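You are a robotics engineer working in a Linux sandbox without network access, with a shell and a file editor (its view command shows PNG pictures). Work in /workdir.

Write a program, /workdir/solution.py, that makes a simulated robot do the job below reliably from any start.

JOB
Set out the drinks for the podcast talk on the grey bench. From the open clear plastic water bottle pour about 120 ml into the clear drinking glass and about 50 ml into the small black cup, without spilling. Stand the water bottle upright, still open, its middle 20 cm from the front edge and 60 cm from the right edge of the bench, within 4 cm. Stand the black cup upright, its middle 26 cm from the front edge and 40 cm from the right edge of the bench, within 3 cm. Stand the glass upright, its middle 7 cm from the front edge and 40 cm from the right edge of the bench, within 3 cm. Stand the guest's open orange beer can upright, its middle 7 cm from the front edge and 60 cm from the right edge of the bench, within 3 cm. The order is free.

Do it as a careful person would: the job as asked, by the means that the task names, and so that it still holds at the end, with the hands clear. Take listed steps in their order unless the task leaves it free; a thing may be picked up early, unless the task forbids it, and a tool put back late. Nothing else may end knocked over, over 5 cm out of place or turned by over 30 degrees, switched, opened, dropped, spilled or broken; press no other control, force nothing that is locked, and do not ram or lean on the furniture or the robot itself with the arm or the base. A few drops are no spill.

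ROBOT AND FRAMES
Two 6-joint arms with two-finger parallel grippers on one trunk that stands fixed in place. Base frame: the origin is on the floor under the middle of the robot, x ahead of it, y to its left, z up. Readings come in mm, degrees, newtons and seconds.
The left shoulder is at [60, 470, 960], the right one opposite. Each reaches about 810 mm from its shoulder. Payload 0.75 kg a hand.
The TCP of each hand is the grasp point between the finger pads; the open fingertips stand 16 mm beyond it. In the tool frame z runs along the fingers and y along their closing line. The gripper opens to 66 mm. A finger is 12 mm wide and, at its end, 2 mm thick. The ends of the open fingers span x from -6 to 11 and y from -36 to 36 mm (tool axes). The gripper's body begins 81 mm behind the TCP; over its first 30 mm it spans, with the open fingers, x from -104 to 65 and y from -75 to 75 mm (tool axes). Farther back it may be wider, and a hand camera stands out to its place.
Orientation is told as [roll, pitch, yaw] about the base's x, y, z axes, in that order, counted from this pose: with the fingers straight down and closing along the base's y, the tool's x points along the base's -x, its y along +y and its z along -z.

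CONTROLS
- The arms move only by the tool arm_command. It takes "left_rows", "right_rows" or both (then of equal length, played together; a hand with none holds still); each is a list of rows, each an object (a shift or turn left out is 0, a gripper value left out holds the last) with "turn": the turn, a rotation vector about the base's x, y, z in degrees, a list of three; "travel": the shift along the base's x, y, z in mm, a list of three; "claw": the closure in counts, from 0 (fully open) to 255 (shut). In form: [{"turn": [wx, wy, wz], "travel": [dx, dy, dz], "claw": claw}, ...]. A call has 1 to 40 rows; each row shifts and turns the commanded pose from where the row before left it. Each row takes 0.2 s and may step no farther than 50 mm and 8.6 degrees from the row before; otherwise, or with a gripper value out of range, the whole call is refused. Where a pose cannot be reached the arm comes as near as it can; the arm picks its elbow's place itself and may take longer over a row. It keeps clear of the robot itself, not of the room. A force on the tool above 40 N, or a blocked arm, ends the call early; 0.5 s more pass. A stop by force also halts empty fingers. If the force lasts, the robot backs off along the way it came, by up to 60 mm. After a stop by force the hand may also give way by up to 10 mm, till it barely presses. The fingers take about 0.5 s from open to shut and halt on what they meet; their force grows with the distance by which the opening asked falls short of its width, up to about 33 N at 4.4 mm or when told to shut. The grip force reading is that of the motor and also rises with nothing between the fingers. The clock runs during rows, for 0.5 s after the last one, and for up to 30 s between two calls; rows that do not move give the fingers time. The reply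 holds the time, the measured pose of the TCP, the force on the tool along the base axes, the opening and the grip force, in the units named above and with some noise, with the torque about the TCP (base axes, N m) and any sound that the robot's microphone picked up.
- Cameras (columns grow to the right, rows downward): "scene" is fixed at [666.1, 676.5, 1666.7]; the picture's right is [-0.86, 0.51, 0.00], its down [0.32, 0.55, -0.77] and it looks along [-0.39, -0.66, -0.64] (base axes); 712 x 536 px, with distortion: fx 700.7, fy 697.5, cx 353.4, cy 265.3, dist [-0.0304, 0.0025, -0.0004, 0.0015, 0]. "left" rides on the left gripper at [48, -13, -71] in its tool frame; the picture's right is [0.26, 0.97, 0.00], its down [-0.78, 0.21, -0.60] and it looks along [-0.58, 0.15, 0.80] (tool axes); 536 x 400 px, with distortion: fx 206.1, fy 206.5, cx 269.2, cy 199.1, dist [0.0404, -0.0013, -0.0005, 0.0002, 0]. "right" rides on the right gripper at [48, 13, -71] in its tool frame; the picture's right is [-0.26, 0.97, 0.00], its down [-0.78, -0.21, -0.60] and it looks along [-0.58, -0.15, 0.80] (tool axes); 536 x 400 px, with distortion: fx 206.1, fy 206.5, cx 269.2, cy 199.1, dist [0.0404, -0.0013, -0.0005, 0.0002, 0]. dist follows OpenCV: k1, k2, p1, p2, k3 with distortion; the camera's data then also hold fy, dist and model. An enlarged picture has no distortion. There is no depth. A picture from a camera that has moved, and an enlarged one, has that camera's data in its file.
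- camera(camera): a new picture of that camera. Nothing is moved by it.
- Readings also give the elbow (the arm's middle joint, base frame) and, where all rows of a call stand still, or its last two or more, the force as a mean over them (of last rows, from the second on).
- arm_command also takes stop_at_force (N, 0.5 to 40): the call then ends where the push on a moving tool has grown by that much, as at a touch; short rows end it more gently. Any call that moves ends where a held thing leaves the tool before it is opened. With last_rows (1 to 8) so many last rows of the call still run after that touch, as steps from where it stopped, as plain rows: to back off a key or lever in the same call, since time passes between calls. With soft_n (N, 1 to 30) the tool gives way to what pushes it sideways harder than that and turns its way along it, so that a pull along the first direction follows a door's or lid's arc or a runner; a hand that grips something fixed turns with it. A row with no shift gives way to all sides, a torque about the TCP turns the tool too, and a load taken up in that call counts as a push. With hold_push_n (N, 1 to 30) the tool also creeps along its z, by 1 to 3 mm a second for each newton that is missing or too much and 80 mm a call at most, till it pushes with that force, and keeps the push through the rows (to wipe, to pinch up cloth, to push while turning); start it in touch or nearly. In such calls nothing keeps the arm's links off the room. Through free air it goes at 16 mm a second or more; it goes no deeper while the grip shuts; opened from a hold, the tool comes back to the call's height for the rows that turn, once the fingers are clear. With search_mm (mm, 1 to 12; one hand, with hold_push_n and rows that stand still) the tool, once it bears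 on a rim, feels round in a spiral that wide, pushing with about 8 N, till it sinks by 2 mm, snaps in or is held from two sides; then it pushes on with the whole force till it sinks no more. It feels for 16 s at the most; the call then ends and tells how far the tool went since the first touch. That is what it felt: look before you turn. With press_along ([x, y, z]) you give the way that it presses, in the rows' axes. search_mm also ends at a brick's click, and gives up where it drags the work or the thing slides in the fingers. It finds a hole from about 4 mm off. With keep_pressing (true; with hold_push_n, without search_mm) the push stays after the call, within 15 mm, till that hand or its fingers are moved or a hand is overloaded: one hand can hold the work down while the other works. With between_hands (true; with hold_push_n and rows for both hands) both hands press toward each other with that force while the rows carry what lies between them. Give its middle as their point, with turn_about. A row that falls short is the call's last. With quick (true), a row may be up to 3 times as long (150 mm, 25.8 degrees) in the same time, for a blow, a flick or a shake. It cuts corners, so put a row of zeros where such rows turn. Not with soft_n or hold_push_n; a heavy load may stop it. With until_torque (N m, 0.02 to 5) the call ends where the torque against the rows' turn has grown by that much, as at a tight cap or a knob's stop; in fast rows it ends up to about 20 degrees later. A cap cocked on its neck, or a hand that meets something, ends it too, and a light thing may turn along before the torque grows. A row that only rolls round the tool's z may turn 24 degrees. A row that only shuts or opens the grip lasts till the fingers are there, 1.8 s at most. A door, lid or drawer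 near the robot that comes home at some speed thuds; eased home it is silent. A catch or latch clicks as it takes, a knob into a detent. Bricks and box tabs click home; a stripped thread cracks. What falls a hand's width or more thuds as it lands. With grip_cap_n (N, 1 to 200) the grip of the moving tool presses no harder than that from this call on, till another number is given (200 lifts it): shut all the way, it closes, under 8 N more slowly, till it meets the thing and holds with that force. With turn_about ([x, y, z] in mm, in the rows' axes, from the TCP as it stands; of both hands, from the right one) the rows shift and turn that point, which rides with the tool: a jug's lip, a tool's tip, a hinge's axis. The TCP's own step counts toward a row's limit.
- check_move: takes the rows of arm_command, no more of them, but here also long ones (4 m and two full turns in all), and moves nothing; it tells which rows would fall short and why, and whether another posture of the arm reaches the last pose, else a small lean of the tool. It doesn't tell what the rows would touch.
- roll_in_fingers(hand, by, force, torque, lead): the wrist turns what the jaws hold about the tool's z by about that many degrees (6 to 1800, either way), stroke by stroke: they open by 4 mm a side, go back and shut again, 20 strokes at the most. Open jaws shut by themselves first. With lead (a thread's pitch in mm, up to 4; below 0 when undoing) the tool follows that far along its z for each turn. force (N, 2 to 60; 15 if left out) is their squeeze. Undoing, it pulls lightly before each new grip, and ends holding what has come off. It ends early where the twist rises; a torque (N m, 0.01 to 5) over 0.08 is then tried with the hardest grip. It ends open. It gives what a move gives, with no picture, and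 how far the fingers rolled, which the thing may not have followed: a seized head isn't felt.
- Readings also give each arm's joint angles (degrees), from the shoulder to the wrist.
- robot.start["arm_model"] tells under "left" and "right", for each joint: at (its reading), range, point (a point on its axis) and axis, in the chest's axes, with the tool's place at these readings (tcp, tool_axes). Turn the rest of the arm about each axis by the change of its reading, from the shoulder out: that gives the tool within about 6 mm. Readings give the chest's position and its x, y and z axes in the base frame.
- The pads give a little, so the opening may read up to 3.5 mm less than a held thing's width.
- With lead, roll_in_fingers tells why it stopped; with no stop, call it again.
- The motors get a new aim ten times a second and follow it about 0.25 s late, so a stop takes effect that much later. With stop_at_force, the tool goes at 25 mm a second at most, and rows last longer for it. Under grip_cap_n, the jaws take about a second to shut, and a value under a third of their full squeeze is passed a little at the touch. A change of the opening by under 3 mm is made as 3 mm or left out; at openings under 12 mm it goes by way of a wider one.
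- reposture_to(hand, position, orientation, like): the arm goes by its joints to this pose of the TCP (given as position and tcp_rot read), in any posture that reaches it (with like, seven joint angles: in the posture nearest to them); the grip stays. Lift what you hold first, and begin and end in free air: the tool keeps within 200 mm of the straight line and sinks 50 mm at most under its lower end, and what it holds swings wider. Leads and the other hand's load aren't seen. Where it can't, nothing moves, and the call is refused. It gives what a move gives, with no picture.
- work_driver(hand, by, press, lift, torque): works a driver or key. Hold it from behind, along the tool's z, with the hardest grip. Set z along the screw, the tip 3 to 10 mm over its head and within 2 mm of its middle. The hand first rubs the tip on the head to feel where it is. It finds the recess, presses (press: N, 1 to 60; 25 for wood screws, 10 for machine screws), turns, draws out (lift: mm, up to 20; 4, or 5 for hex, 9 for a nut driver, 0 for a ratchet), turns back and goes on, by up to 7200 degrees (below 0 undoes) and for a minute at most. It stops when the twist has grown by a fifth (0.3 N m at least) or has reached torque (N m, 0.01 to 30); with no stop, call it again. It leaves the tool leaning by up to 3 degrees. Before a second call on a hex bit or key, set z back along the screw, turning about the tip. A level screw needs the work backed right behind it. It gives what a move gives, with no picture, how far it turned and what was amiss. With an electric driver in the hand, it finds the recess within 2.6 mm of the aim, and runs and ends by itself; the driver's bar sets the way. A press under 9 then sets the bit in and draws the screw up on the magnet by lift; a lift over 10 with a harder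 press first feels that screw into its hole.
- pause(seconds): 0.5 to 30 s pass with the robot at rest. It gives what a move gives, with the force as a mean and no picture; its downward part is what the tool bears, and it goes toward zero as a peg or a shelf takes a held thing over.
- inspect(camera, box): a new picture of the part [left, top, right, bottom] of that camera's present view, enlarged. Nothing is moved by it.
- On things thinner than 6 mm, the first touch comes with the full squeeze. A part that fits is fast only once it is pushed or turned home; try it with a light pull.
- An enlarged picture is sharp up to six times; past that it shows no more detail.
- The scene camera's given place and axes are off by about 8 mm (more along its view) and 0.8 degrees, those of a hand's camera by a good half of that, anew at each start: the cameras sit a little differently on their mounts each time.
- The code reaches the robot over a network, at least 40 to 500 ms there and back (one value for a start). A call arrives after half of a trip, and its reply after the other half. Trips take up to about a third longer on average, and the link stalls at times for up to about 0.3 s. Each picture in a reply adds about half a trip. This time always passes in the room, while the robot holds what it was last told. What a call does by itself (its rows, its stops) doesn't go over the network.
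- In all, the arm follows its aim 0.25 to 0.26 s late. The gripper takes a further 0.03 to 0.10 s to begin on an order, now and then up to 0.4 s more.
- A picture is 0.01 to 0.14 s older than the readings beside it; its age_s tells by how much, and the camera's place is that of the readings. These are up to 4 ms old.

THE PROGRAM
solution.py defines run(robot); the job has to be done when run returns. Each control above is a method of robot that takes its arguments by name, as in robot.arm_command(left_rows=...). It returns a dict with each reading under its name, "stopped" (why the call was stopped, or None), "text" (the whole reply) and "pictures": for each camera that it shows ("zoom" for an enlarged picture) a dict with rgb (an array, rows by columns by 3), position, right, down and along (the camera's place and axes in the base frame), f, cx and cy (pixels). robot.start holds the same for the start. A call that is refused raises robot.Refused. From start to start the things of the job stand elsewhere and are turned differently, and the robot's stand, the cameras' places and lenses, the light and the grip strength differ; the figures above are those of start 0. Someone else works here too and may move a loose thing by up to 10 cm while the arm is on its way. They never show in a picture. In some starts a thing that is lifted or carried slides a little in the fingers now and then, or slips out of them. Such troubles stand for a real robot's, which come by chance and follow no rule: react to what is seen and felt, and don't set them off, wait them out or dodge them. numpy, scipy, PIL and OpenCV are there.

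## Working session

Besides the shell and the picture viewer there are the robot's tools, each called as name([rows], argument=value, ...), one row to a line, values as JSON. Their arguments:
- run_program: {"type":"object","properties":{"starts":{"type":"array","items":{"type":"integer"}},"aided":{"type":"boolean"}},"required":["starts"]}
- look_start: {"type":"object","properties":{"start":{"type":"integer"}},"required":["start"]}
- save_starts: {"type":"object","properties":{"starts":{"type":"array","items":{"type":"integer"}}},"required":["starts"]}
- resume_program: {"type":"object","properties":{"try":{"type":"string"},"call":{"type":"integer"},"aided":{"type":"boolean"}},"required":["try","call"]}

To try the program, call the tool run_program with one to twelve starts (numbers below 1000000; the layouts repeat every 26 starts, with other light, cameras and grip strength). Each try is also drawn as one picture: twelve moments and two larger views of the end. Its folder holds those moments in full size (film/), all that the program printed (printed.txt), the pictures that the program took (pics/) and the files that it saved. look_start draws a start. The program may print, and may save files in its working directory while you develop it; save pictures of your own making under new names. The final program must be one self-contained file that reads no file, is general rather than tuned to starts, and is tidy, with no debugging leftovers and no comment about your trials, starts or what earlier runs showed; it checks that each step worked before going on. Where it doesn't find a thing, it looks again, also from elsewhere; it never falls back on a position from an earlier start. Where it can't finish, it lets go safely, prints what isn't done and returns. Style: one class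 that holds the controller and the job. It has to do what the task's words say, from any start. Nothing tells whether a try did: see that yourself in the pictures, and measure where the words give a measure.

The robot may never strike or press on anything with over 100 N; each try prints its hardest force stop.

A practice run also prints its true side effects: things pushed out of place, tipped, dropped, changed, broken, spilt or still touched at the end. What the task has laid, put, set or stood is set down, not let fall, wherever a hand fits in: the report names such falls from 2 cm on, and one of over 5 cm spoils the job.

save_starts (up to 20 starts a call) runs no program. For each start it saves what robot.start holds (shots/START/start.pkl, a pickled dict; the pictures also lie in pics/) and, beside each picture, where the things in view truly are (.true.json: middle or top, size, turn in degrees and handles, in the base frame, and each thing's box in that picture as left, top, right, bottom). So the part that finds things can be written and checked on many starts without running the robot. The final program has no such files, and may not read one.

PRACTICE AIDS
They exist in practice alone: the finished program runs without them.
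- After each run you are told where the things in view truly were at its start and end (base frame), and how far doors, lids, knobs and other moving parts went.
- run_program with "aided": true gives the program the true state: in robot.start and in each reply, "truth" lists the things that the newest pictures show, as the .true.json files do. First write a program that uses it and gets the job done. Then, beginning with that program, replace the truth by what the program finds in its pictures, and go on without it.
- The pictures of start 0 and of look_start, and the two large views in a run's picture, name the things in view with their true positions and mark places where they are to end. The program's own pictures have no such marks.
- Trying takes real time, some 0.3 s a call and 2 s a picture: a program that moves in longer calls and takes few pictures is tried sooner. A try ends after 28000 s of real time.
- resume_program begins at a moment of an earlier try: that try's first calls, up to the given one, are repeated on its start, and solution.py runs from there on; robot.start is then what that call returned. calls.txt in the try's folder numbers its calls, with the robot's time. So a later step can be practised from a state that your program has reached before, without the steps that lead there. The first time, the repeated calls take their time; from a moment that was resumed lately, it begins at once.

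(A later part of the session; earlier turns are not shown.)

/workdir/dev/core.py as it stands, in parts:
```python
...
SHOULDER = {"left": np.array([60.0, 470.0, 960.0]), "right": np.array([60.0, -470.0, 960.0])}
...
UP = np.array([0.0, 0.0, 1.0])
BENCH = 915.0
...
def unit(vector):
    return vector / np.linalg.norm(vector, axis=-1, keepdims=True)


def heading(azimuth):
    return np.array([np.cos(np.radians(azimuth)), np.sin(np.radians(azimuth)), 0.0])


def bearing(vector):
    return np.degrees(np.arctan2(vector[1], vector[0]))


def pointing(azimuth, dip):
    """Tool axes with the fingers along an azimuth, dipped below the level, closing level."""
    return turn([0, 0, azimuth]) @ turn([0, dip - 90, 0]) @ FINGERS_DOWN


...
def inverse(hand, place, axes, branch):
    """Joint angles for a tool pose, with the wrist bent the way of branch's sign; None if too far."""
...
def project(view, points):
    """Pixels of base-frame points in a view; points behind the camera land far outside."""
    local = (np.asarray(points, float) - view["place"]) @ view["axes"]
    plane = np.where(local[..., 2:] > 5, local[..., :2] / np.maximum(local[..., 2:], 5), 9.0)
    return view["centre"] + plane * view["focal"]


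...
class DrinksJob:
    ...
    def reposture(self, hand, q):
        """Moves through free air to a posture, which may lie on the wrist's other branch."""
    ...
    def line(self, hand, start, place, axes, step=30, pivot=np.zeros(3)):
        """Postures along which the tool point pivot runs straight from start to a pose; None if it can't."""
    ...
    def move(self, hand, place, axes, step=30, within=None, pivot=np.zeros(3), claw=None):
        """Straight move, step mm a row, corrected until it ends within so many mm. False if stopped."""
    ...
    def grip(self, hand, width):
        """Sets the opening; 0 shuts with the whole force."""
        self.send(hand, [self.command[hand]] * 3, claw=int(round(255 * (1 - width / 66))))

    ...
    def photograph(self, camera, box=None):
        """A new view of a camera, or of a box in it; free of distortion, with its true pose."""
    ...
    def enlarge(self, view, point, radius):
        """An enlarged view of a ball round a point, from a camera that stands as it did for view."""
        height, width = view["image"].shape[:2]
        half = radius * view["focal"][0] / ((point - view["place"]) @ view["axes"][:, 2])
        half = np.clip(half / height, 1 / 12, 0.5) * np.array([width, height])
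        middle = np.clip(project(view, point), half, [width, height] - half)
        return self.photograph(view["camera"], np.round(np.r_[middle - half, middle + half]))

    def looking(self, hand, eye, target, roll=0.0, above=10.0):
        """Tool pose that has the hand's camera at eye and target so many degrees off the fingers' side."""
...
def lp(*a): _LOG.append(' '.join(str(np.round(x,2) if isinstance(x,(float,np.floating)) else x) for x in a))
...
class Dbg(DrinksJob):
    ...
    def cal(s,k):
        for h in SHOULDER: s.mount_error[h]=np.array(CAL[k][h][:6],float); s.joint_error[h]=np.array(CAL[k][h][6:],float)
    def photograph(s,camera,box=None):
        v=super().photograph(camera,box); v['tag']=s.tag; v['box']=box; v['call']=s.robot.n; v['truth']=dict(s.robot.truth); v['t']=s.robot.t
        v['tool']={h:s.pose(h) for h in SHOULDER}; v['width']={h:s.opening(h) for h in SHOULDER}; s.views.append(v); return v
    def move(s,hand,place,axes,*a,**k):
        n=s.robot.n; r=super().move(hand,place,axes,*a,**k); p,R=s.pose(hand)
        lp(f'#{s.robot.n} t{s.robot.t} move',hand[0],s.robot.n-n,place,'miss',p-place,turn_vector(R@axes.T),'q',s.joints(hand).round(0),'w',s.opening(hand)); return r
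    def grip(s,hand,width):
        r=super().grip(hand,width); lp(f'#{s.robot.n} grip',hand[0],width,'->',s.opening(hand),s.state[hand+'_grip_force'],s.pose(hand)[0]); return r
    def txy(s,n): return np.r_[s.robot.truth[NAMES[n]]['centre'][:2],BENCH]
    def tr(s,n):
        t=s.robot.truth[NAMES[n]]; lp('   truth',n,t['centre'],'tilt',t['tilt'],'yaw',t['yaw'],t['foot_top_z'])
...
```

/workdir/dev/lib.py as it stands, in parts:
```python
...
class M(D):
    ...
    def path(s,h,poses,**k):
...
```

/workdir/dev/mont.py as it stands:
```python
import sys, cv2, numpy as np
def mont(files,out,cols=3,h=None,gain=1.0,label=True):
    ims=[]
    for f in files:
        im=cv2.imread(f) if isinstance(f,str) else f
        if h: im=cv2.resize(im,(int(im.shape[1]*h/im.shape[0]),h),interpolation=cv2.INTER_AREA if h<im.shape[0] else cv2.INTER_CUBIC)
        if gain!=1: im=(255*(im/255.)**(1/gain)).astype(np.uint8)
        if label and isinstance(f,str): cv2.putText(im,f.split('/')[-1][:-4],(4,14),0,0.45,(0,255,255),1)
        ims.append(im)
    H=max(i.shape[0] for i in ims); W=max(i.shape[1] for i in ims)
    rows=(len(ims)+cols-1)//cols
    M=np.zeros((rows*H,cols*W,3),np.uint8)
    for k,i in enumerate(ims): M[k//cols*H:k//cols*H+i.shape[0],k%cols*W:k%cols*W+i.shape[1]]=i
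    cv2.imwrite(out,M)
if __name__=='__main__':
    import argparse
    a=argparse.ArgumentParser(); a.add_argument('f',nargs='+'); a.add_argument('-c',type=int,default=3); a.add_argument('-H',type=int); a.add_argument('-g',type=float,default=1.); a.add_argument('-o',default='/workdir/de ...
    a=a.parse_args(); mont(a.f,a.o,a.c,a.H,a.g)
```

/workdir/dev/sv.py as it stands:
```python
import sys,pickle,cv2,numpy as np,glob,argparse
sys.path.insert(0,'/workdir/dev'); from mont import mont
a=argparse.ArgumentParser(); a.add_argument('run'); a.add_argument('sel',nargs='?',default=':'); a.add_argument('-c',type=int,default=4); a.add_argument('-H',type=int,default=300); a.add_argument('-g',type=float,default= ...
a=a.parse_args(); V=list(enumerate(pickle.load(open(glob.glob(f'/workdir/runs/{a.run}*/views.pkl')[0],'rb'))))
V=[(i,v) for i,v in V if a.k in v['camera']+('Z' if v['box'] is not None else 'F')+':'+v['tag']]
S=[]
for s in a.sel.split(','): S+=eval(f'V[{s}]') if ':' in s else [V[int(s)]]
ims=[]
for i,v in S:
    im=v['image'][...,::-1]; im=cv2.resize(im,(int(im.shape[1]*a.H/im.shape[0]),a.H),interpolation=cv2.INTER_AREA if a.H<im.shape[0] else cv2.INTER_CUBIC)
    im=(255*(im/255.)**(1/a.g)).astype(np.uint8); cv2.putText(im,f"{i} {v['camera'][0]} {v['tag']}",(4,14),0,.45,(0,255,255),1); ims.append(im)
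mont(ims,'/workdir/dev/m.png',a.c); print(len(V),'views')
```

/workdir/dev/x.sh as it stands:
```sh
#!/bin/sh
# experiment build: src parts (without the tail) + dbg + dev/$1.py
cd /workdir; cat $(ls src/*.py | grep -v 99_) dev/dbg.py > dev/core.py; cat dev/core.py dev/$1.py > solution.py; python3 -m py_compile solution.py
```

View /workdir/dev/m.png

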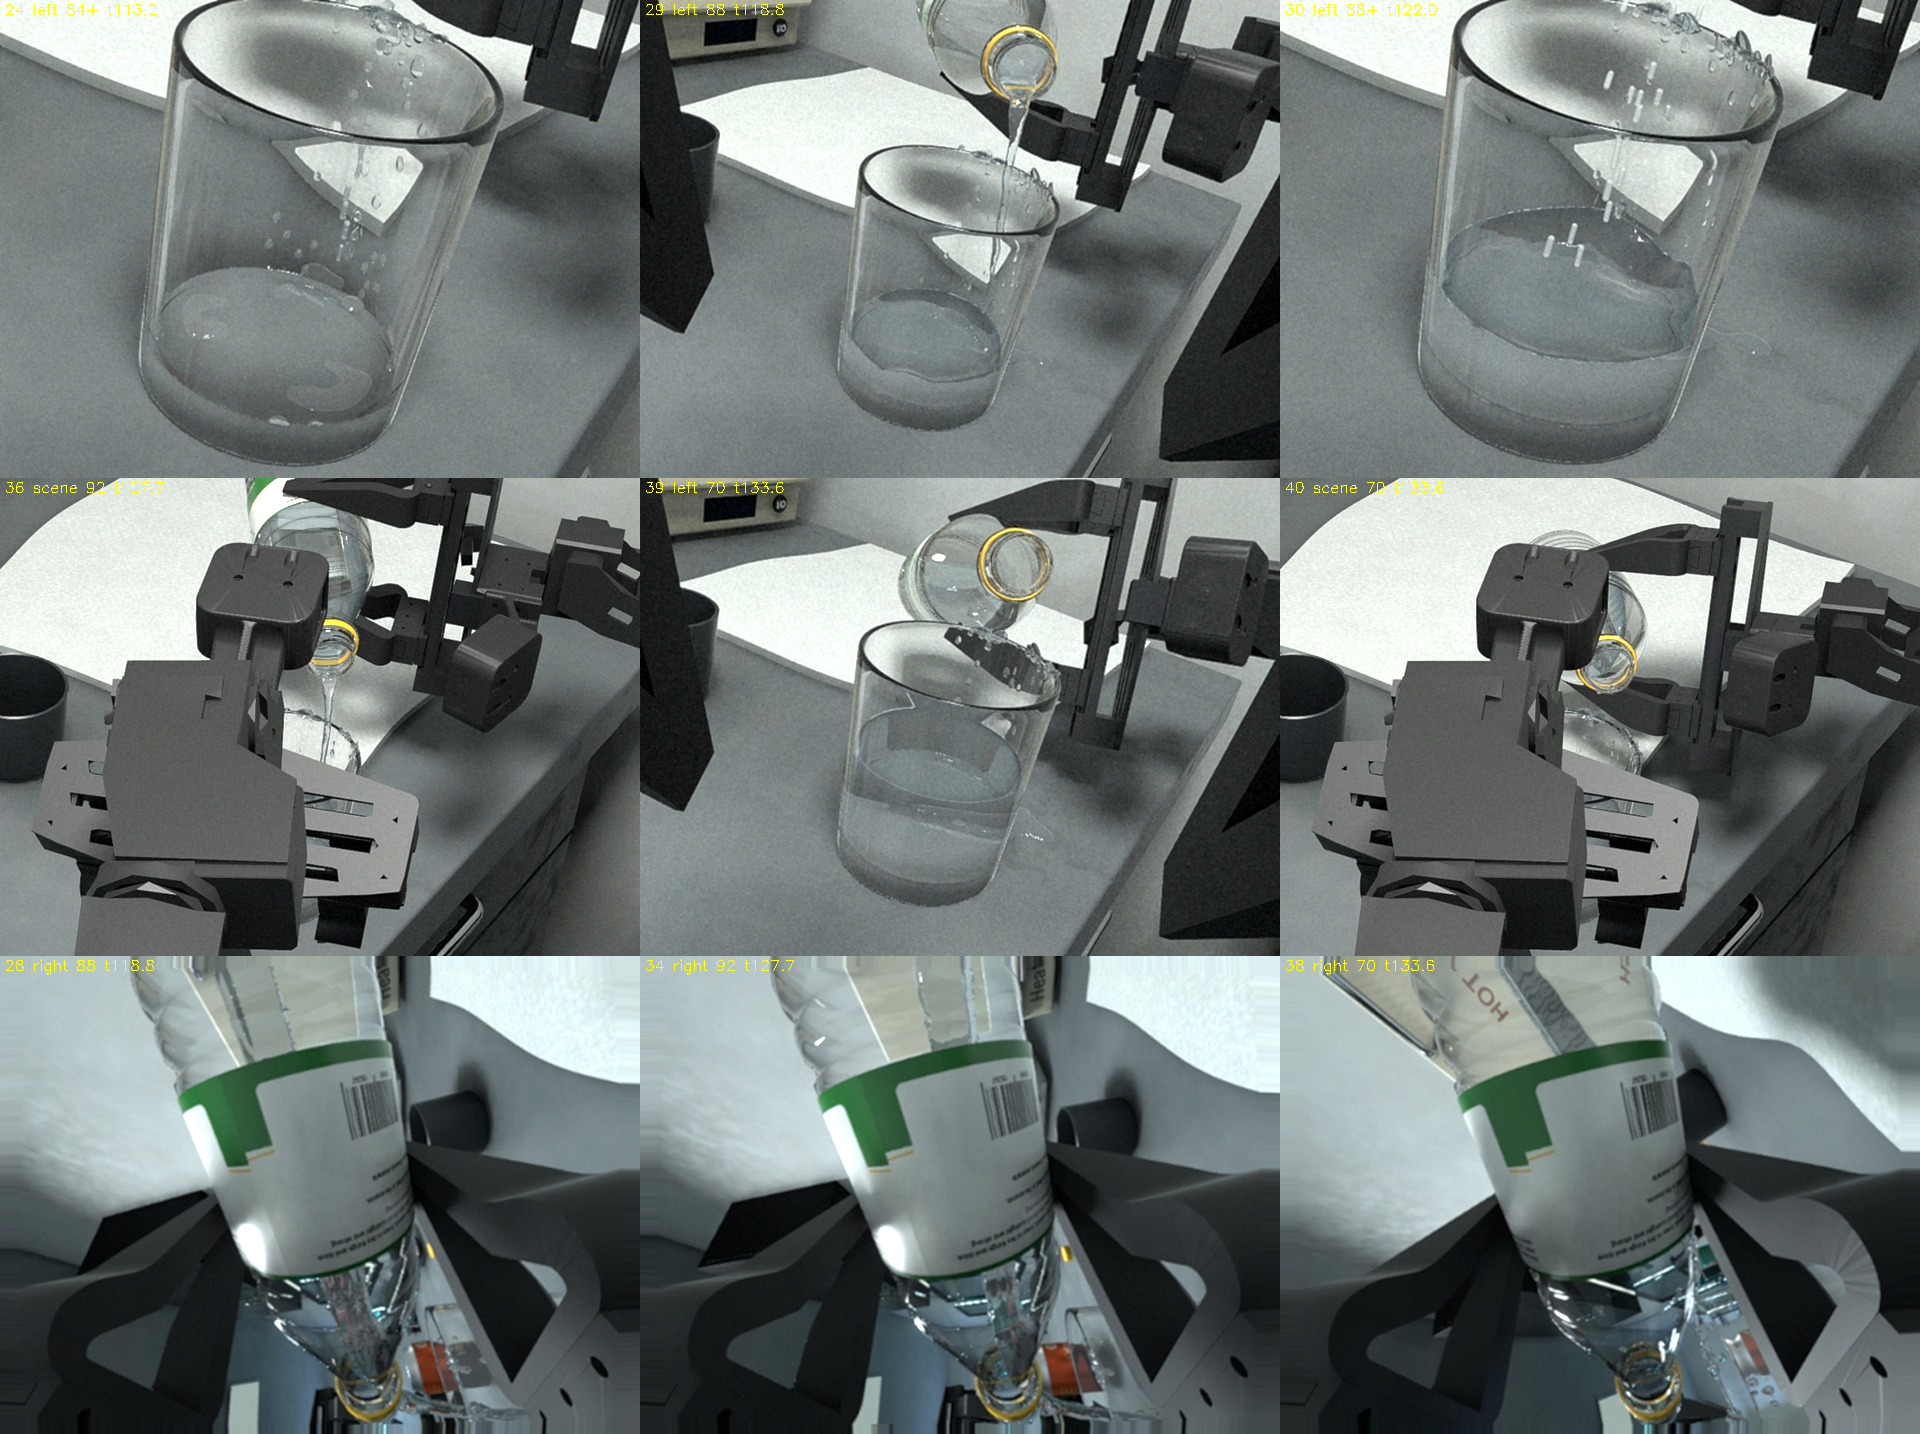

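```bash
cd /workdir
cat > dev/e9.py <<'E'
def body(d):
    d.cal(10); d.sc=d.photograph('scene')
    O={'bottle':(np.array([552,12,BENCH]),213),'glass':(np.array([366,-200,BENCH]),92),'cup':(np.array([548,-209,BENCH]),50),'can':(np.array([364,99,BENCH]),115)}
    def shot(h,eye,T,L,roll=0,br=1):
        q=inverse(h,*d.looking(h,np.array(eye,float),T,roll),br); lp(q)
        d.reposture(h,q); d.tag='full'; v=d.photograph(h)
        for n,z,r in L: d.tag=n; d.enlarge(v,O[n][0]+UP*z,r)
    d.grip('right',66) if d.command['right'] is not None else None
    d.reposture('right',np.array([0,-20,90,0,60,0.])); d.grip('right',66)
    shot('right',[250,-380,1100],np.array([450,-200,960.]),[('glass',46,62),('cup',25,45),('bottle',170,55),('bottle',50,70)])
    shot('right',[400,-330,1250],np.array([450,-200,960.]),[('glass',46,62),('cup',25,45)])
    d.reposture('right',np.array([0,-20,90,0,60,0.]))
    shot('left',[200,230,1060],np.array([420,50,1030.]),[('can',57,72),('can',105,40),('bottle',170,55),('bottle',50,70),('glass',46,62),('cup',25,45)])
    shot('left',[380,260,1220],np.array([430,50,1030.]),[('can',105,45),('bottle',170,55)])
E
dev/x.sh e9
```

```text
(no output)
```

resume_program(try="013_start10", call=52, aided=true)

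```text
start 10: the program ran to its end; ended at 81 s after 26 calls; force stops 0; side effects: none; picture: runs/015_start10/film.png
truly, at the start (base frame, mm): water bottle middle [552.0, 12.0, 1021.0], turned 144.0 degrees; glass middle [598.0, -145.0, 961.0], turned 144.0 degrees; mixing cup middle [410.0, -163.0, 940.0], turned -173.0 degrees; open beer can middle [364.0, 99.0, 972.0], turned 64.0 degrees; face towel middle [521.0, -426.0, 918.0], its own corners [[366.0, -267.0, 918.0], [363.0, -570.0, 921.0], [667.0, -578.0, 918.0], [669.0, -276.0, 918.0]], 100% lying open; green spray bottle trigger middle [678.0, 524.0, 1105.0], turned to -0.0 degrees (shut 0.0, open 20.0); green spray bottle middle [647.0, 513.0, 1032.0], turned -160.0 degrees; hair dryer middle [667.0, 318.0, 942.0], turned -90.0 degrees
truly, at the end (base frame, mm): water bottle middle [552.0, 12.0, 1021.0], turned 144.0 degrees; glass middle [366.0, -200.0, 961.0], turned 155.0 degrees; mixing cup middle [548.0, -209.0, 940.0], turned 176.0 degrees; open beer can middle [364.0, 99.0, 972.0], turned 64.0 degrees; lid middle [550.0, 130.0, 921.0], turned -90.0 degrees; face towel middle [521.0, -426.0, 918.0], its own corners [[366.0, -267.0, 918.0], [363.0, -570.0, 921.0], [667.0, -578.0, 918.0], [669.0, -276.0, 918.0]], 100% lying open; hair dryer middle [667.0, 318.0, 942.0], turned -90.0 degrees; hair dryer switch middle [662.0, 278.0, 968.0], slid to 0.0 (shut 0.0, open 12.0); towel warmer door middle [742.0, -395.0, 1062.0], turned to -0.0 degrees (shut 0.0, open 88.0); UV steriliser door middle [741.0, 15.0, 1046.0], turned to -0.0 degrees (shut 0.0, open 88.0); towel warmer power key middle [748.0, -525.0, 943.0], slid to -0.0 (shut 0.0, open 2.0); green spray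 bottle middle [647.0, 513.0, 1032.0], turned -160.0 degrees
truly, parts that move: green spray bottle trigger turns from 0 (shut) to 20 (open) degrees: -0 at the start, -0 to -0 on the way, -0 at the end; towel warmer door turns from 0 (shut) to 88 (open) degrees: -0 at the start, -0 to -0 on the way, -0 at the end; UV steriliser power key slides from 0 (shut) to 2 (open) mm: -0 at the start, -0 to -0 on the way, -0 at the end; stock cabinet top drawer slides from 0 (shut) to 430 (open) mm: 0 at the start, 0 to 0 on the way, 0 at the end; UV steriliser door turns from 0 (shut) to 88 (open) degrees: -0 at the start, -0 to -0 on the way, -0 at the end; towel warmer power key slides from 0 (shut) to 2 (open) mm: -0 at the start, -0 to -0 on the way, -0 at the end; hair dryer switch slides from 0 (shut) to 12 (open) mm: 0 at the start, 0 to 0 on the way, 0 at the end
```

```bash
cd /workdir; cat > dev/geo.py <<'E'
import sys,glob,pickle; sys.path.insert(0,'/workdir/dev')
from core import *
from mont import mont
def load(r): return pickle.load(open(glob.glob(f'/workdir/runs/{r}*/views.pkl')[0],'rb'))
def rect(v,c,x0,x1,z0,z1,s=4):
    """view resampled on the upright plane through the axis at c that faces the camera"""
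    k=unit((c-v['place'])*[1,1,0]); e=np.cross(k,UP)
    X,Z=np.meshgrid(np.arange(x0,x1,1/s),np.arange(z1,z0,-1/s)); P=c+X[...,None]*e+Z[...,None]*UP
    uv=project(v,P).astype(np.float32); return cv2.remap(v['image'],uv[...,0],uv[...,1],cv2.INTER_CUBIC)
def norm8(im,g=1.4): im=im.astype(np.float32); return (255*np.clip(im/np.percentile(im,99.5),0,1)**(1/g)).astype(np.uint8)
def circ(c,r,z,n=90):
    a=np.linspace(0,2*np.pi,n); return c+np.c_[r*np.cos(a),r*np.sin(a),np.full(n,z)]
def dots(im,v,P,col=(255,0,0),s=1):
    for u in project(v,P)*s+(s-1)/2: cv2.circle(im,tuple(np.round(np.clip(u,-9999,9999)*8).astype(int)),6,col,-1,cv2.LINE_AA,3)
E
cat runs/015*/log.txt; python3 - <<'E'
import sys; sys.path.insert(0,'/workdir/dev')
from geo import *
V=load('015'); ims=[]
for i,v in enumerate(V):
    if v['box'] is None: continue
    im=norm8(v['image'])[::-1,::-1,::-1].copy(); cv2.putText(im,f"{i} {v['tag']}",(4,14),0,.5,(0,255,255),1); ims.append(im)
mont(ims,'dev/m.png',4,h=360)
E
```

```text
#3 grip r 66 -> 66.0 0.1 [ 454.8 -469.5 1220.4]
[ 14.8 -33.4 125.9  25.3  58.8 -39.6]
[ 24.9  21.2  36.8   5.4 125.9 -43.8]
[-61.7 -29.6 135.6  39.7  20.9 -46.9]
[-30.3  11.5  56.2 -21.   99.6  44.5]
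```

View /workdir/dev/m.png

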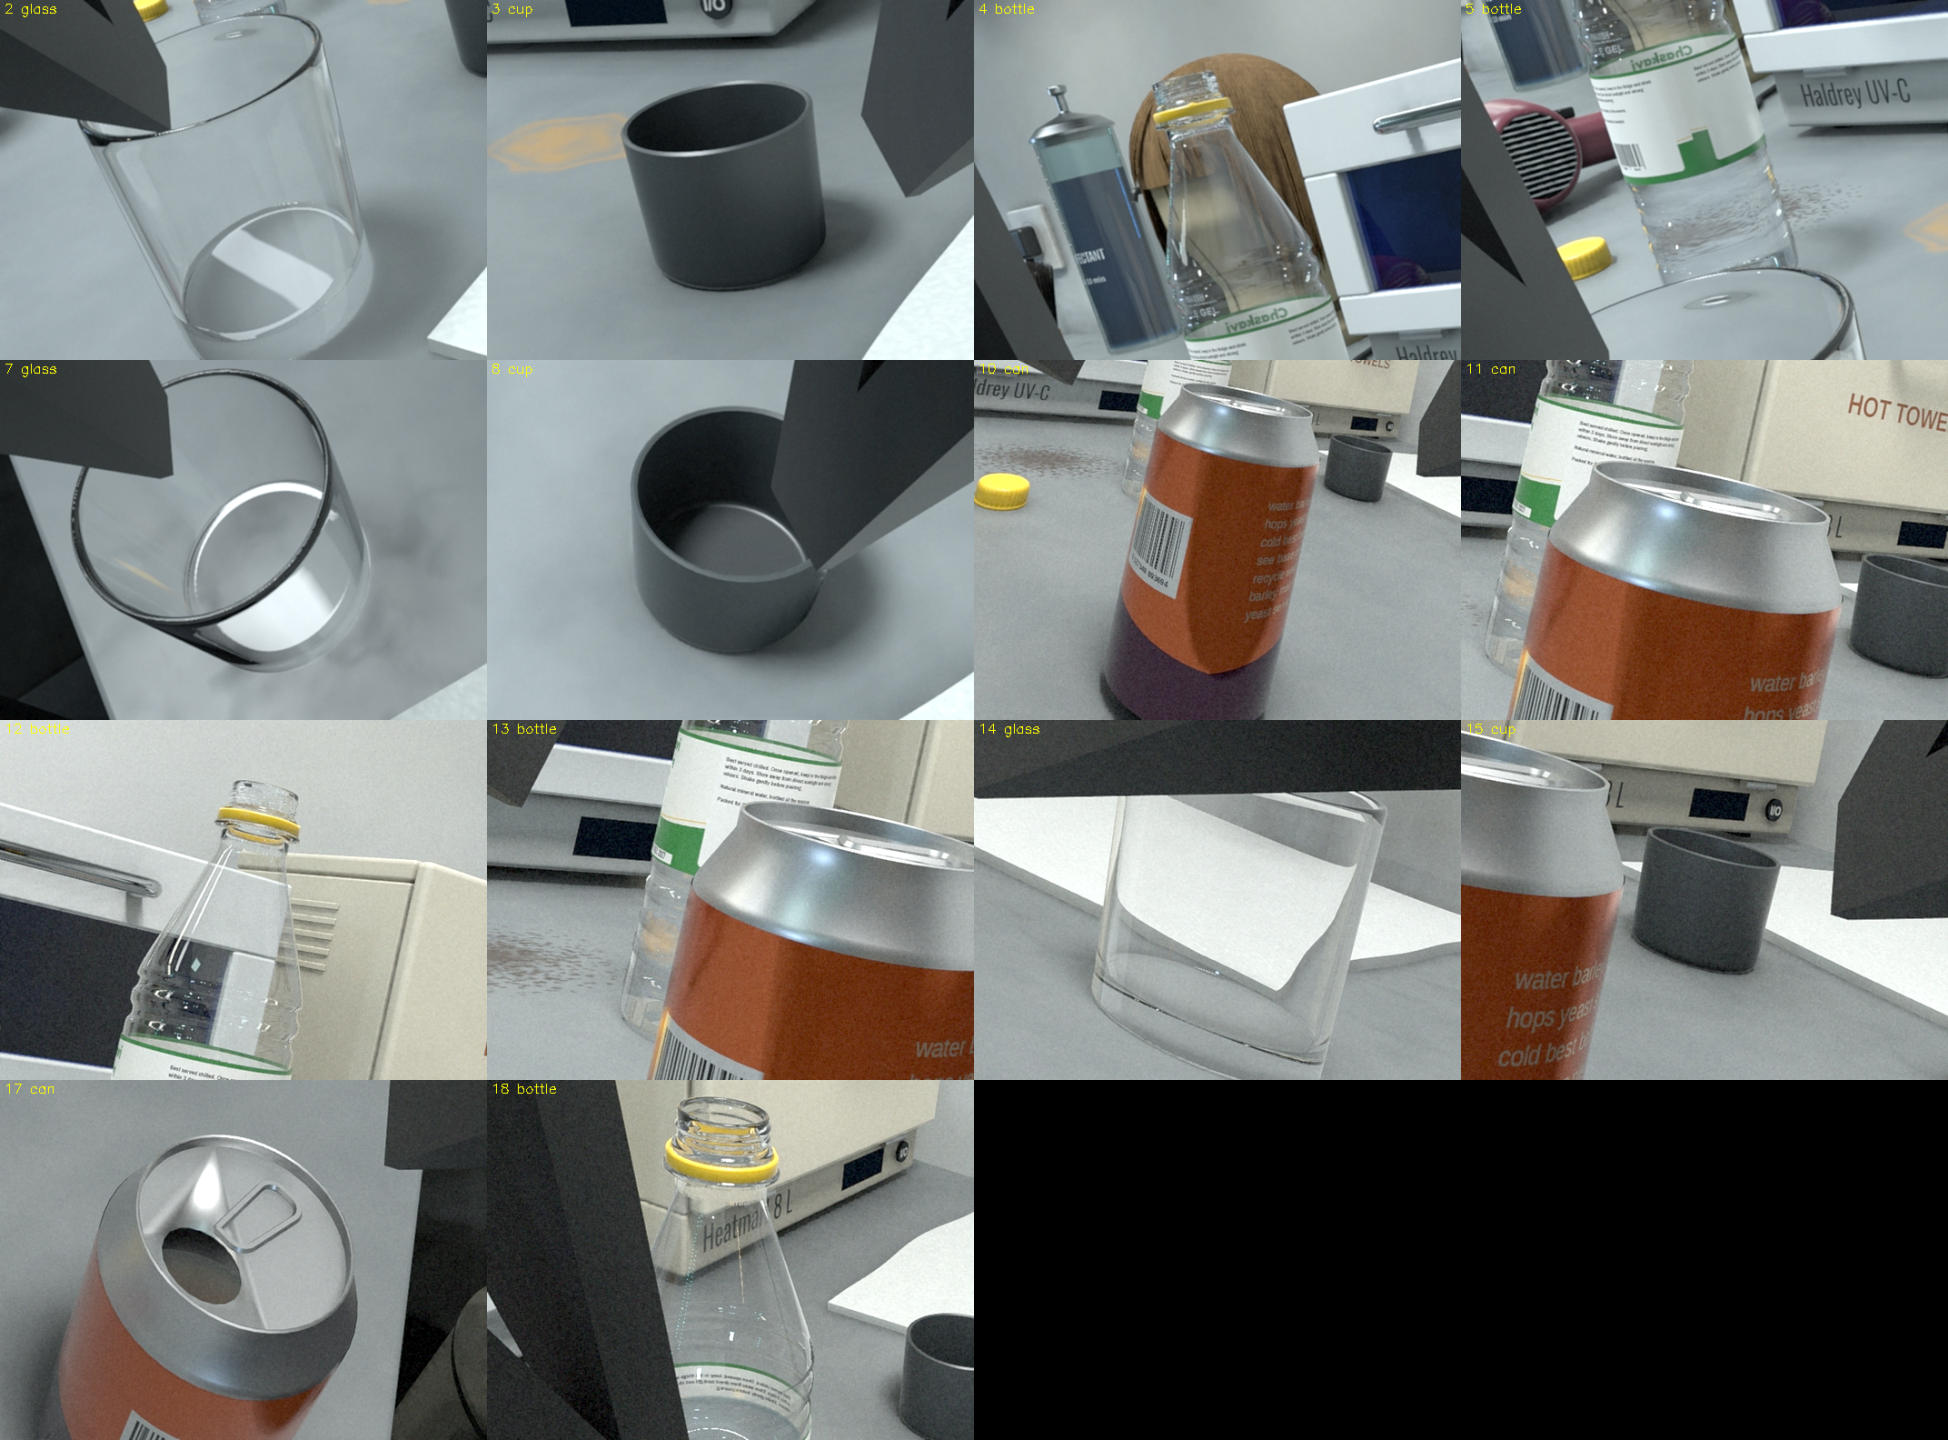

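```bash
cd /workdir; python3 - <<'E'
import sys; sys.path.insert(0,'/workdir/dev')
from geo import *
V=load('015'); ims=[]
O={'bottle':np.array([552,12,BENCH]),'glass':np.array([366,-200,BENCH]),'cup':np.array([548,-209,BENCH]),'can':np.array([364,99,BENCH])}
def grid(im,x0,z1,s):
    for x in range(-40,41,10): cv2.line(im,(int((x-x0)*s),0),(int((x-x0)*s),im.shape[0]),(0,0,255) if x==0 else (0,200,255),1)
    for z in range(-10,230,10):
        y=int((z1-z)*s); cv2.line(im,(0,y),(14,y),(0,255,0),1); cv2.line(im,(im.shape[1]//2-8,y),(im.shape[1]//2+8,y),(0,255,0),1); cv2.putText(im,str(z),(0,y-2),0,.4,(0,255,0),1)
    return im
out=[]
for i,z0,z1 in [(12,100,220),(4,100,220),(5,-5,115),(10,0,120),(14,-15,105),(3,-30,90)]:
    v=V[i]; im=norm8(rect(v,O[v['tag']],-45,45,z0,z1,7))[...,::-1].copy(); g=grid(im.copy(),-45,z1,7); out.append(cv2.addWeighted(im,.45,g,.55,0))
mont(out,'dev/m.png',3)
E
```

```text
(no output)
```

View /workdir/dev/m.png

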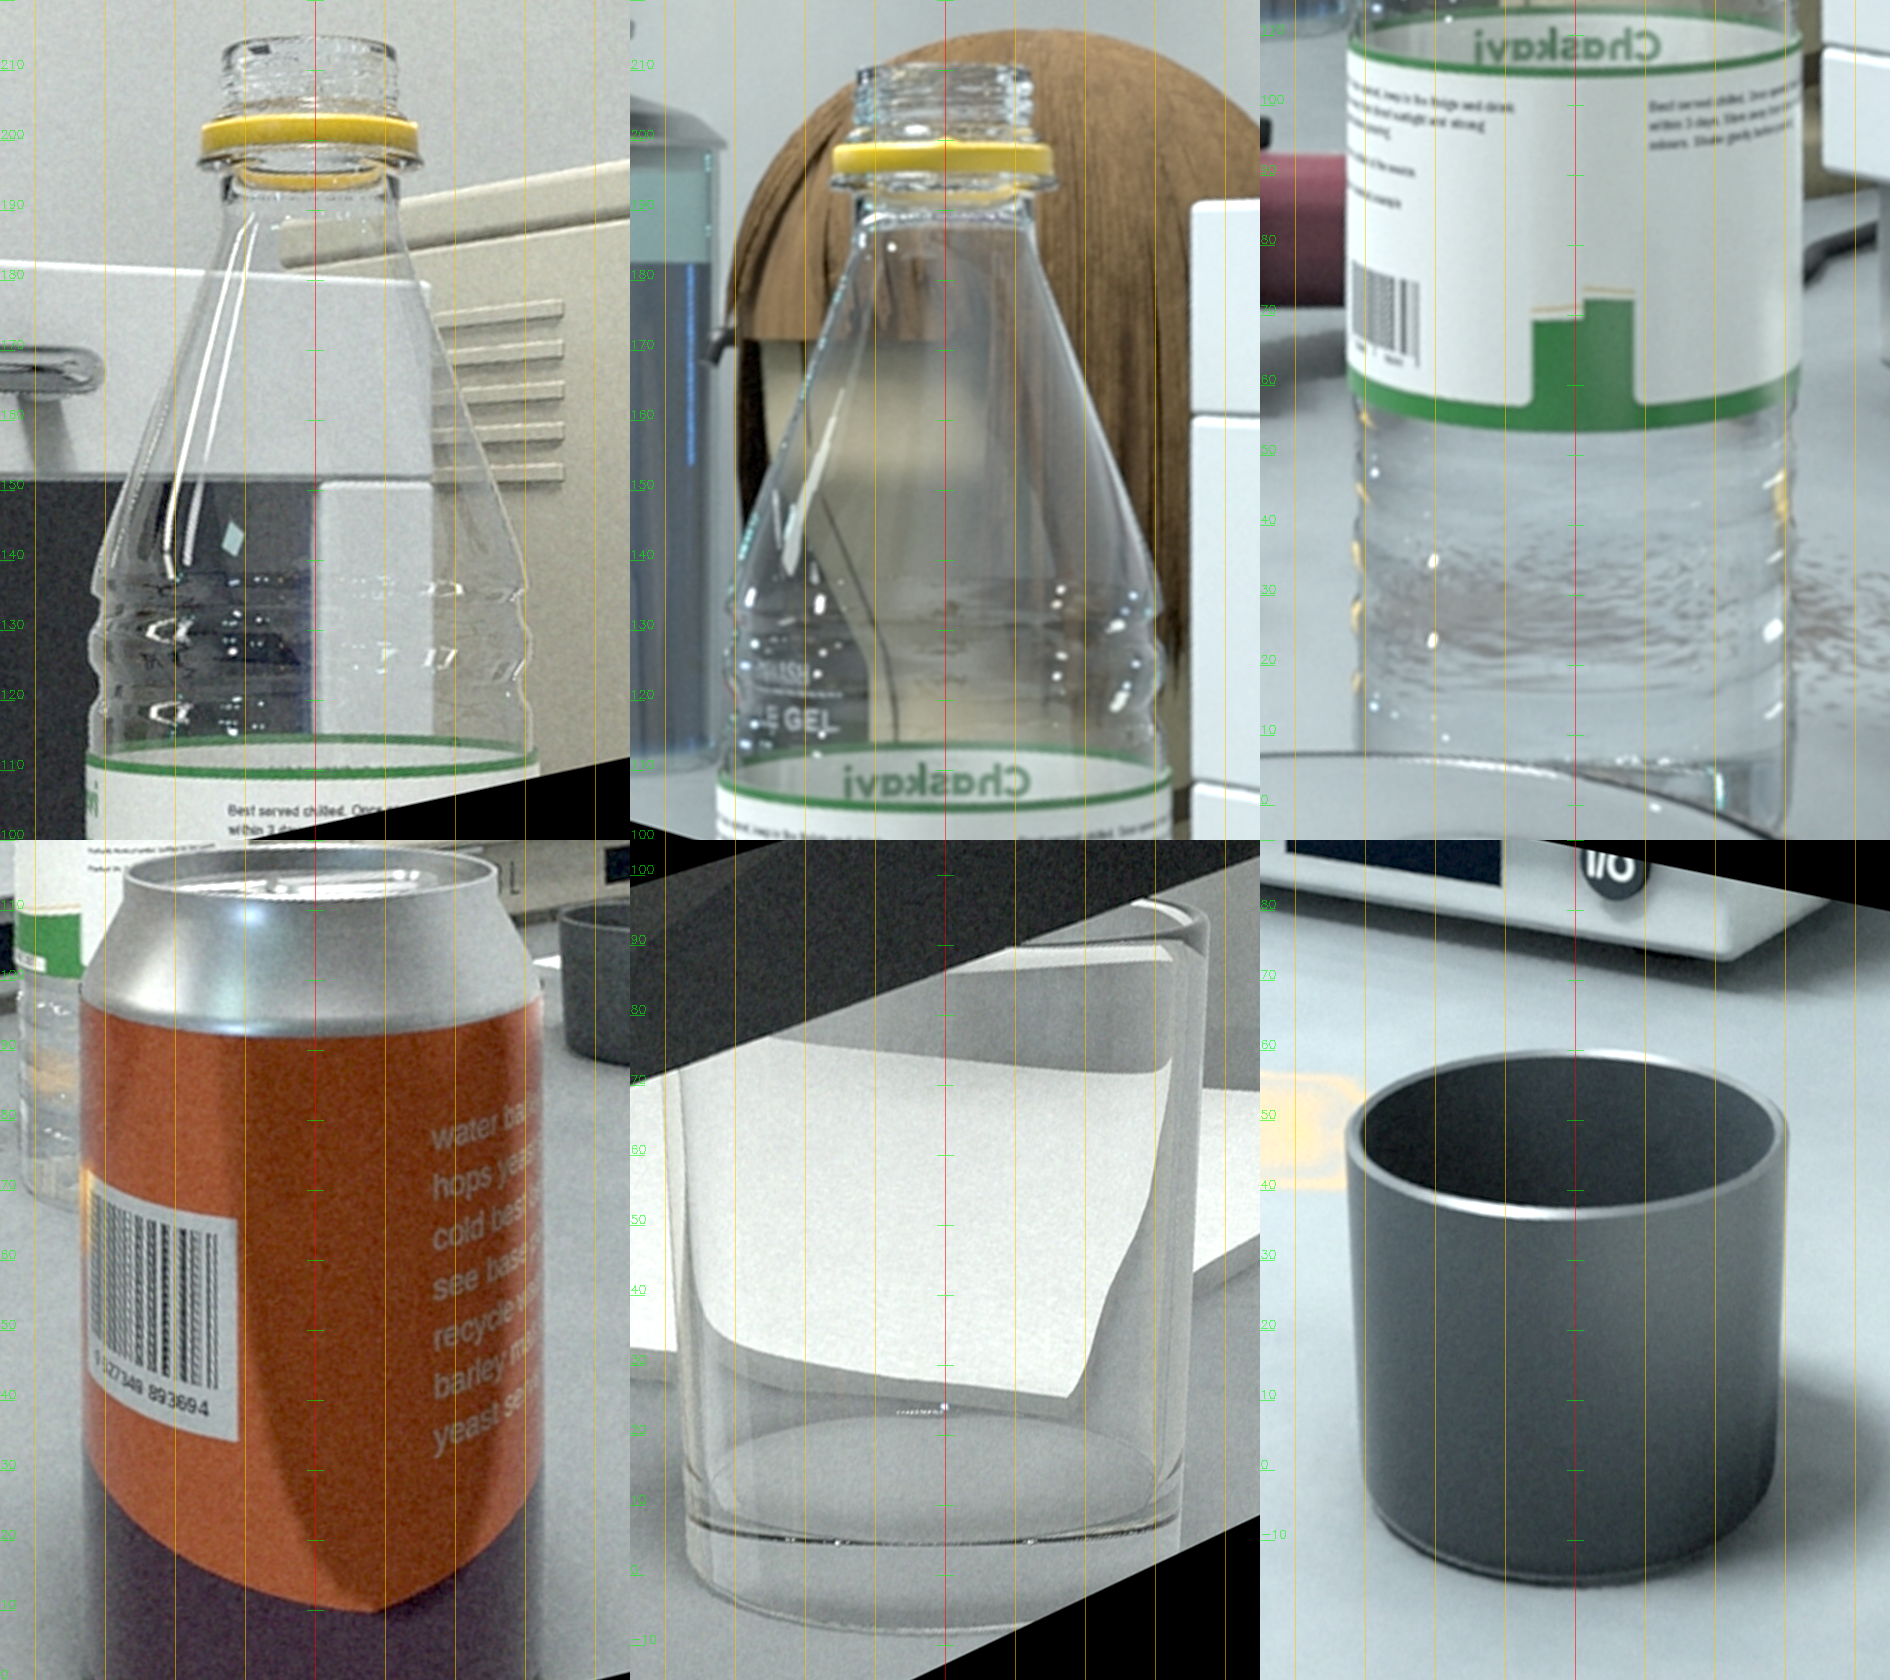

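```bash
cd /workdir
cat > dev/e10.py <<'E'
def body(d):
    d.cal(10); d.sc=d.photograph('scene'); h='left'
    def go(c,goal,z,dip):
        az=bearing(c-SHOULDER[h]); R=pointing(az,dip); p=c+UP*z
        d.reposture(h,inverse(h,c+UP*200-heading(az)*50,R,1)); d.grip(h,66); d.tag='can'; d.photograph(h)
        d.move(h,c+UP*135,R,step=15,within=1); d.photograph(h)
        d.move(h,p,R,step=4); d.tr('can'); d.enlarge(d.sc,c+UP*90,80)
        d.grip(h,0); d.photograph(h); d.tr('can'); d.load[h]=3
        d.move(h,p+UP*20,R,step=5); d.photograph(h); d.tr('can')
        R2=pointing(bearing(goal-SHOULDER[h]),dip); d.move(h,goal+UP*(z+20),R2,step=10); d.robot.pause(seconds=10); d.photograph(h); d.tr('can')
        d.move(h,goal+UP*(z-3),R2,step=4); d.load[h]=0; d.grip(h,66); d.tr('can'); d.move(h,goal+UP*140,R2,step=5); d.photograph(h); d.tr('can')
        d.move(h,goal+UP*200-R2[:,2]*50,R2)
    go(np.array([364,99,BENCH]),np.array([360,0,BENCH]),85,45)
    go(d.txy('can'),np.array([364,99,BENCH]),110,45)
E
dev/x.sh e10
```

```text
(no output)
```

resume_program(try="013_start10", call=52, aided=true)

```text
start 10: the program ran to its end; ended at 133 s after 41 calls; force stops 0; side effects: none; picture: runs/016_start10/film.png
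truly, at the start (base frame, mm): water bottle middle [552.0, 12.0, 1021.0], turned 144.0 degrees; glass middle [598.0, -145.0, 961.0], turned 144.0 degrees; mixing cup middle [410.0, -163.0, 940.0], turned -173.0 degrees; open beer can middle [364.0, 99.0, 972.0], turned 64.0 degrees; face towel middle [521.0, -426.0, 918.0], its own corners [[366.0, -267.0, 918.0], [363.0, -570.0, 921.0], [667.0, -578.0, 918.0], [669.0, -276.0, 918.0]], 100% lying open; green spray bottle trigger middle [678.0, 524.0, 1105.0], turned to -0.0 degrees (shut 0.0, open 20.0); green spray bottle middle [647.0, 513.0, 1032.0], turned -160.0 degrees; hair dryer middle [667.0, 318.0, 942.0], turned -90.0 degrees
truly, at the end (base frame, mm): water bottle middle [552.0, 12.0, 1021.0], turned 144.0 degrees; glass middle [366.0, -200.0, 961.0], turned 155.0 degrees; mixing cup middle [548.0, -209.0, 940.0], turned 176.0 degrees; open beer can middle [366.0, 97.0, 972.0], turned 64.0 degrees; face towel middle [521.0, -426.0, 918.0], its own corners [[366.0, -267.0, 918.0], [363.0, -570.0, 921.0], [667.0, -578.0, 918.0], [669.0, -276.0, 918.0]], 100% lying open; towel warmer door middle [742.0, -395.0, 1062.0], turned to -0.0 degrees (shut 0.0, open 88.0); lid middle [550.0, 130.0, 921.0], turned -90.0 degrees; UV steriliser power key middle [748.0, -105.0, 943.0], slid to -0.0 (shut 0.0, open 2.0); stock cabinet top drawer middle [541.0, -295.0, 765.0], slid to 0.0 (shut 0.0, open 430.0); UV steriliser door middle [741.0, 15.0, 1046.0], turned to -0.0 degrees (shut 0.0, open 88.0); hair dryer middle [667.0, 318.0, 942.0], turned -90.0 degrees; hair dryer switch middle [662.0, 278.0, 968.0], slid to 0.0 (shut 0.0, open 12.0); towel warmer power key middle [748.0, -525.0, 943.0], slid to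 -0.0 (shut 0.0, open 2.0); towel warmer middle [860.0, -395.0, 1035.0], turned -90.0 degrees
truly, parts that move: green spray bottle trigger turns from 0 (shut) to 20 (open) degrees: -0 at the start, -0 to -0 on the way, -0 at the end; towel warmer door turns from 0 (shut) to 88 (open) degrees: -0 at the start, -0 to -0 on the way, -0 at the end; UV steriliser power key slides from 0 (shut) to 2 (open) mm: -0 at the start, -0 to -0 on the way, -0 at the end; stock cabinet top drawer slides from 0 (shut) to 430 (open) mm: 0 at the start, 0 to 0 on the way, 0 at the end; UV steriliser door turns from 0 (shut) to 88 (open) degrees: -0 at the start, -0 to -0 on the way, -0 at the end; towel warmer power key slides from 0 (shut) to 2 (open) mm: -0 at the start, -0 to -0 on the way, -0 at the end; hair dryer switch slides from 0 (shut) to 12 (open) mm: 0 at the start, 0 to 0 on the way, 0 at the end
```

```bash
cd /workdir; cut -c1-150 runs/016*/log.txt; python3 dev/sv.py 016 1:9 -c 4 -H 280
```

```text
#3 grip l 66 -> 66.0 0.1 [ 333.   139.1 1113.2]
#6 t68.4 move l 2 [ 364.   99. 1050.] miss [ 0.1 -0.9 -0.5] [ 0.1 -0.2 -0. ] q [-51.  -2. 106.   0.  31.  -0.] w 66.0
#8 t72.0 move l 1 [ 364.   99. 1000.] miss [2.1 0.2 1. ] [-0.1 -0.1  0.3] q [-50.   1. 112.   0.  22.  -0.] w 66.0
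   truth can [364.0, 99.0, 972.0] tilt 0 yaw 64.0 [915.0, 1030.0]
#10 grip l 0 -> 64.2 29.2 [366.1  98.7 999.8]
   truth can [364.0, 98.0, 972.0] tilt 0 yaw 64.0 [915.0, 1030.0]
#12 t76.2 move l 1 [ 364.   99. 1020.] miss [ 0.9 -2.   8.1] [-1.1 -0.7 -0.3] q [-51.  -1. 110.  -1.  25.   1.] w 64.2
   truth can [363.0, 96.0, 1001.0] tilt 1 yaw 63.0 [943.0, 1059.0]
#14 t79.2 move l 1 [ 360.    0. 1020.] miss [-0.5 -1.3  1. ] [-0.2 -0.1 -0.5] q [-57.  13.  92.  -1.  30.   1.] w 64.2
   truth can [357.0, -4.0, 994.0] tilt 0 yaw 56.0 [937.0, 1052.0]
#17 t92.4 move l 1 [360.   0. 997.] miss [-0.1 -3.1  3.2] [-0.7 -0.5 -0.5] q [-58.  14.  94.  -1.  25.   1.] w 64.2
#18 grip l 66 -> 66.0 0.1 [ 360.2   -3.  1000.1]
   truth can [358.0, -4.0, 972.0] tilt 0 yaw 56.0 [915.0, 1030.0]
#19 t97.4 move l 1 [ 360.    0. 1055.] miss [ 0.6  1.9 -5.2] [0.6 0.2 0.3] q [-57.  12.  87.   1.  36.  -0.] w 66.0
   truth can [358.0, -2.0, 972.0] tilt 0 yaw 56.0 [915.0, 1030.0]
#21 t99.2 move l 1 [ 341.    29.8 1150.4] miss [ 0.1 -0.4 -0.6] [ 0.4  0.4 -0.1] q [-57.   5.  78.  -0.  53.   0.] w 66.0
#23 grip l 66 -> 66.0 0.1 [ 334.4   36.7 1095.6]
#26 t104.5 move l 2 [ 358.   -2. 1050.] miss [-0.1  0.  -1. ] [0.1 0.  0.1] q [-58.  12.  88.   0.  35.  -0.] w 66.0
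#28 t106.7 move l 1 [ 358.   -2. 1025.] miss [ 1.   2.7 -1.3] [0.5 0.2 0.3] q [-58.  13.  91.   0.  32.  -0.] w 66.0
   truth can [358.0, -3.0, 972.0] tilt 0 yaw 55.0 [915.0, 1030.0]
#30 grip l 0 -> 64.5 28.8 [ 359.3   -0.4 1022.9]
   truth can [358.0, -3.0, 973.0] tilt 0 yaw 55.0 [915.0, 1030.0]
#32 t110.5 move l 1 [ 358.   -2. 1045.] miss [ 1.5 -1.1  7.5] [-0.8 -0.5  0. ] q [-58.  12.  88.  -0.  34.   0.] w 64.5
   truth can [358.0, -7.0, 1002.0] tilt 1 yaw 55.0 [944.0, 1061.0]
#34 t113.8 move l 1 [ 364.   99. 1045.] miss [ 0.2 -2.4  5.6] [-1.3 -0.9 -0.2] q [-51.  -3. 107.  -0.  29.   0.] w 64.5
   truth can [365.0, 95.0, 1002.0] tilt 2 yaw 62.0 [943.0, 1060.0]
#37 t127.2 move l 1 [ 364.   99. 1022.] miss [ 1.3 -0.   2.4] [-0.2 -0.8 -0.2] q [-51.  -1. 110.   0.  25.   0.] w 64.5
#38 grip l 66 -> 66.0 0.0 [ 365.3   99.2 1023.9]
   truth can [366.0, 96.0, 973.0] tilt 1 yaw 63.0 [915.0, 1031.0]
#39 t131.4 move l 1 [ 364.   99. 1055.] miss [-1.5  1.2 -4.7] [ 0.2  0.4 -0.1] q [-51.  -3. 106.  -0.  32.   0.] w 66.0
   truth can [366.0, 97.0, 972.0] tilt 0 yaw 64.0 [915.0, 1030.0]
#41 t133.2 move l 1 [ 341.6  126.3 1150.4] miss [ 0.  -0.3 -1.1] [ 0.1 -0.1  0.2] q [-51. -10.  96.   0.  50.  -0.] w 66.0
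15 views
```

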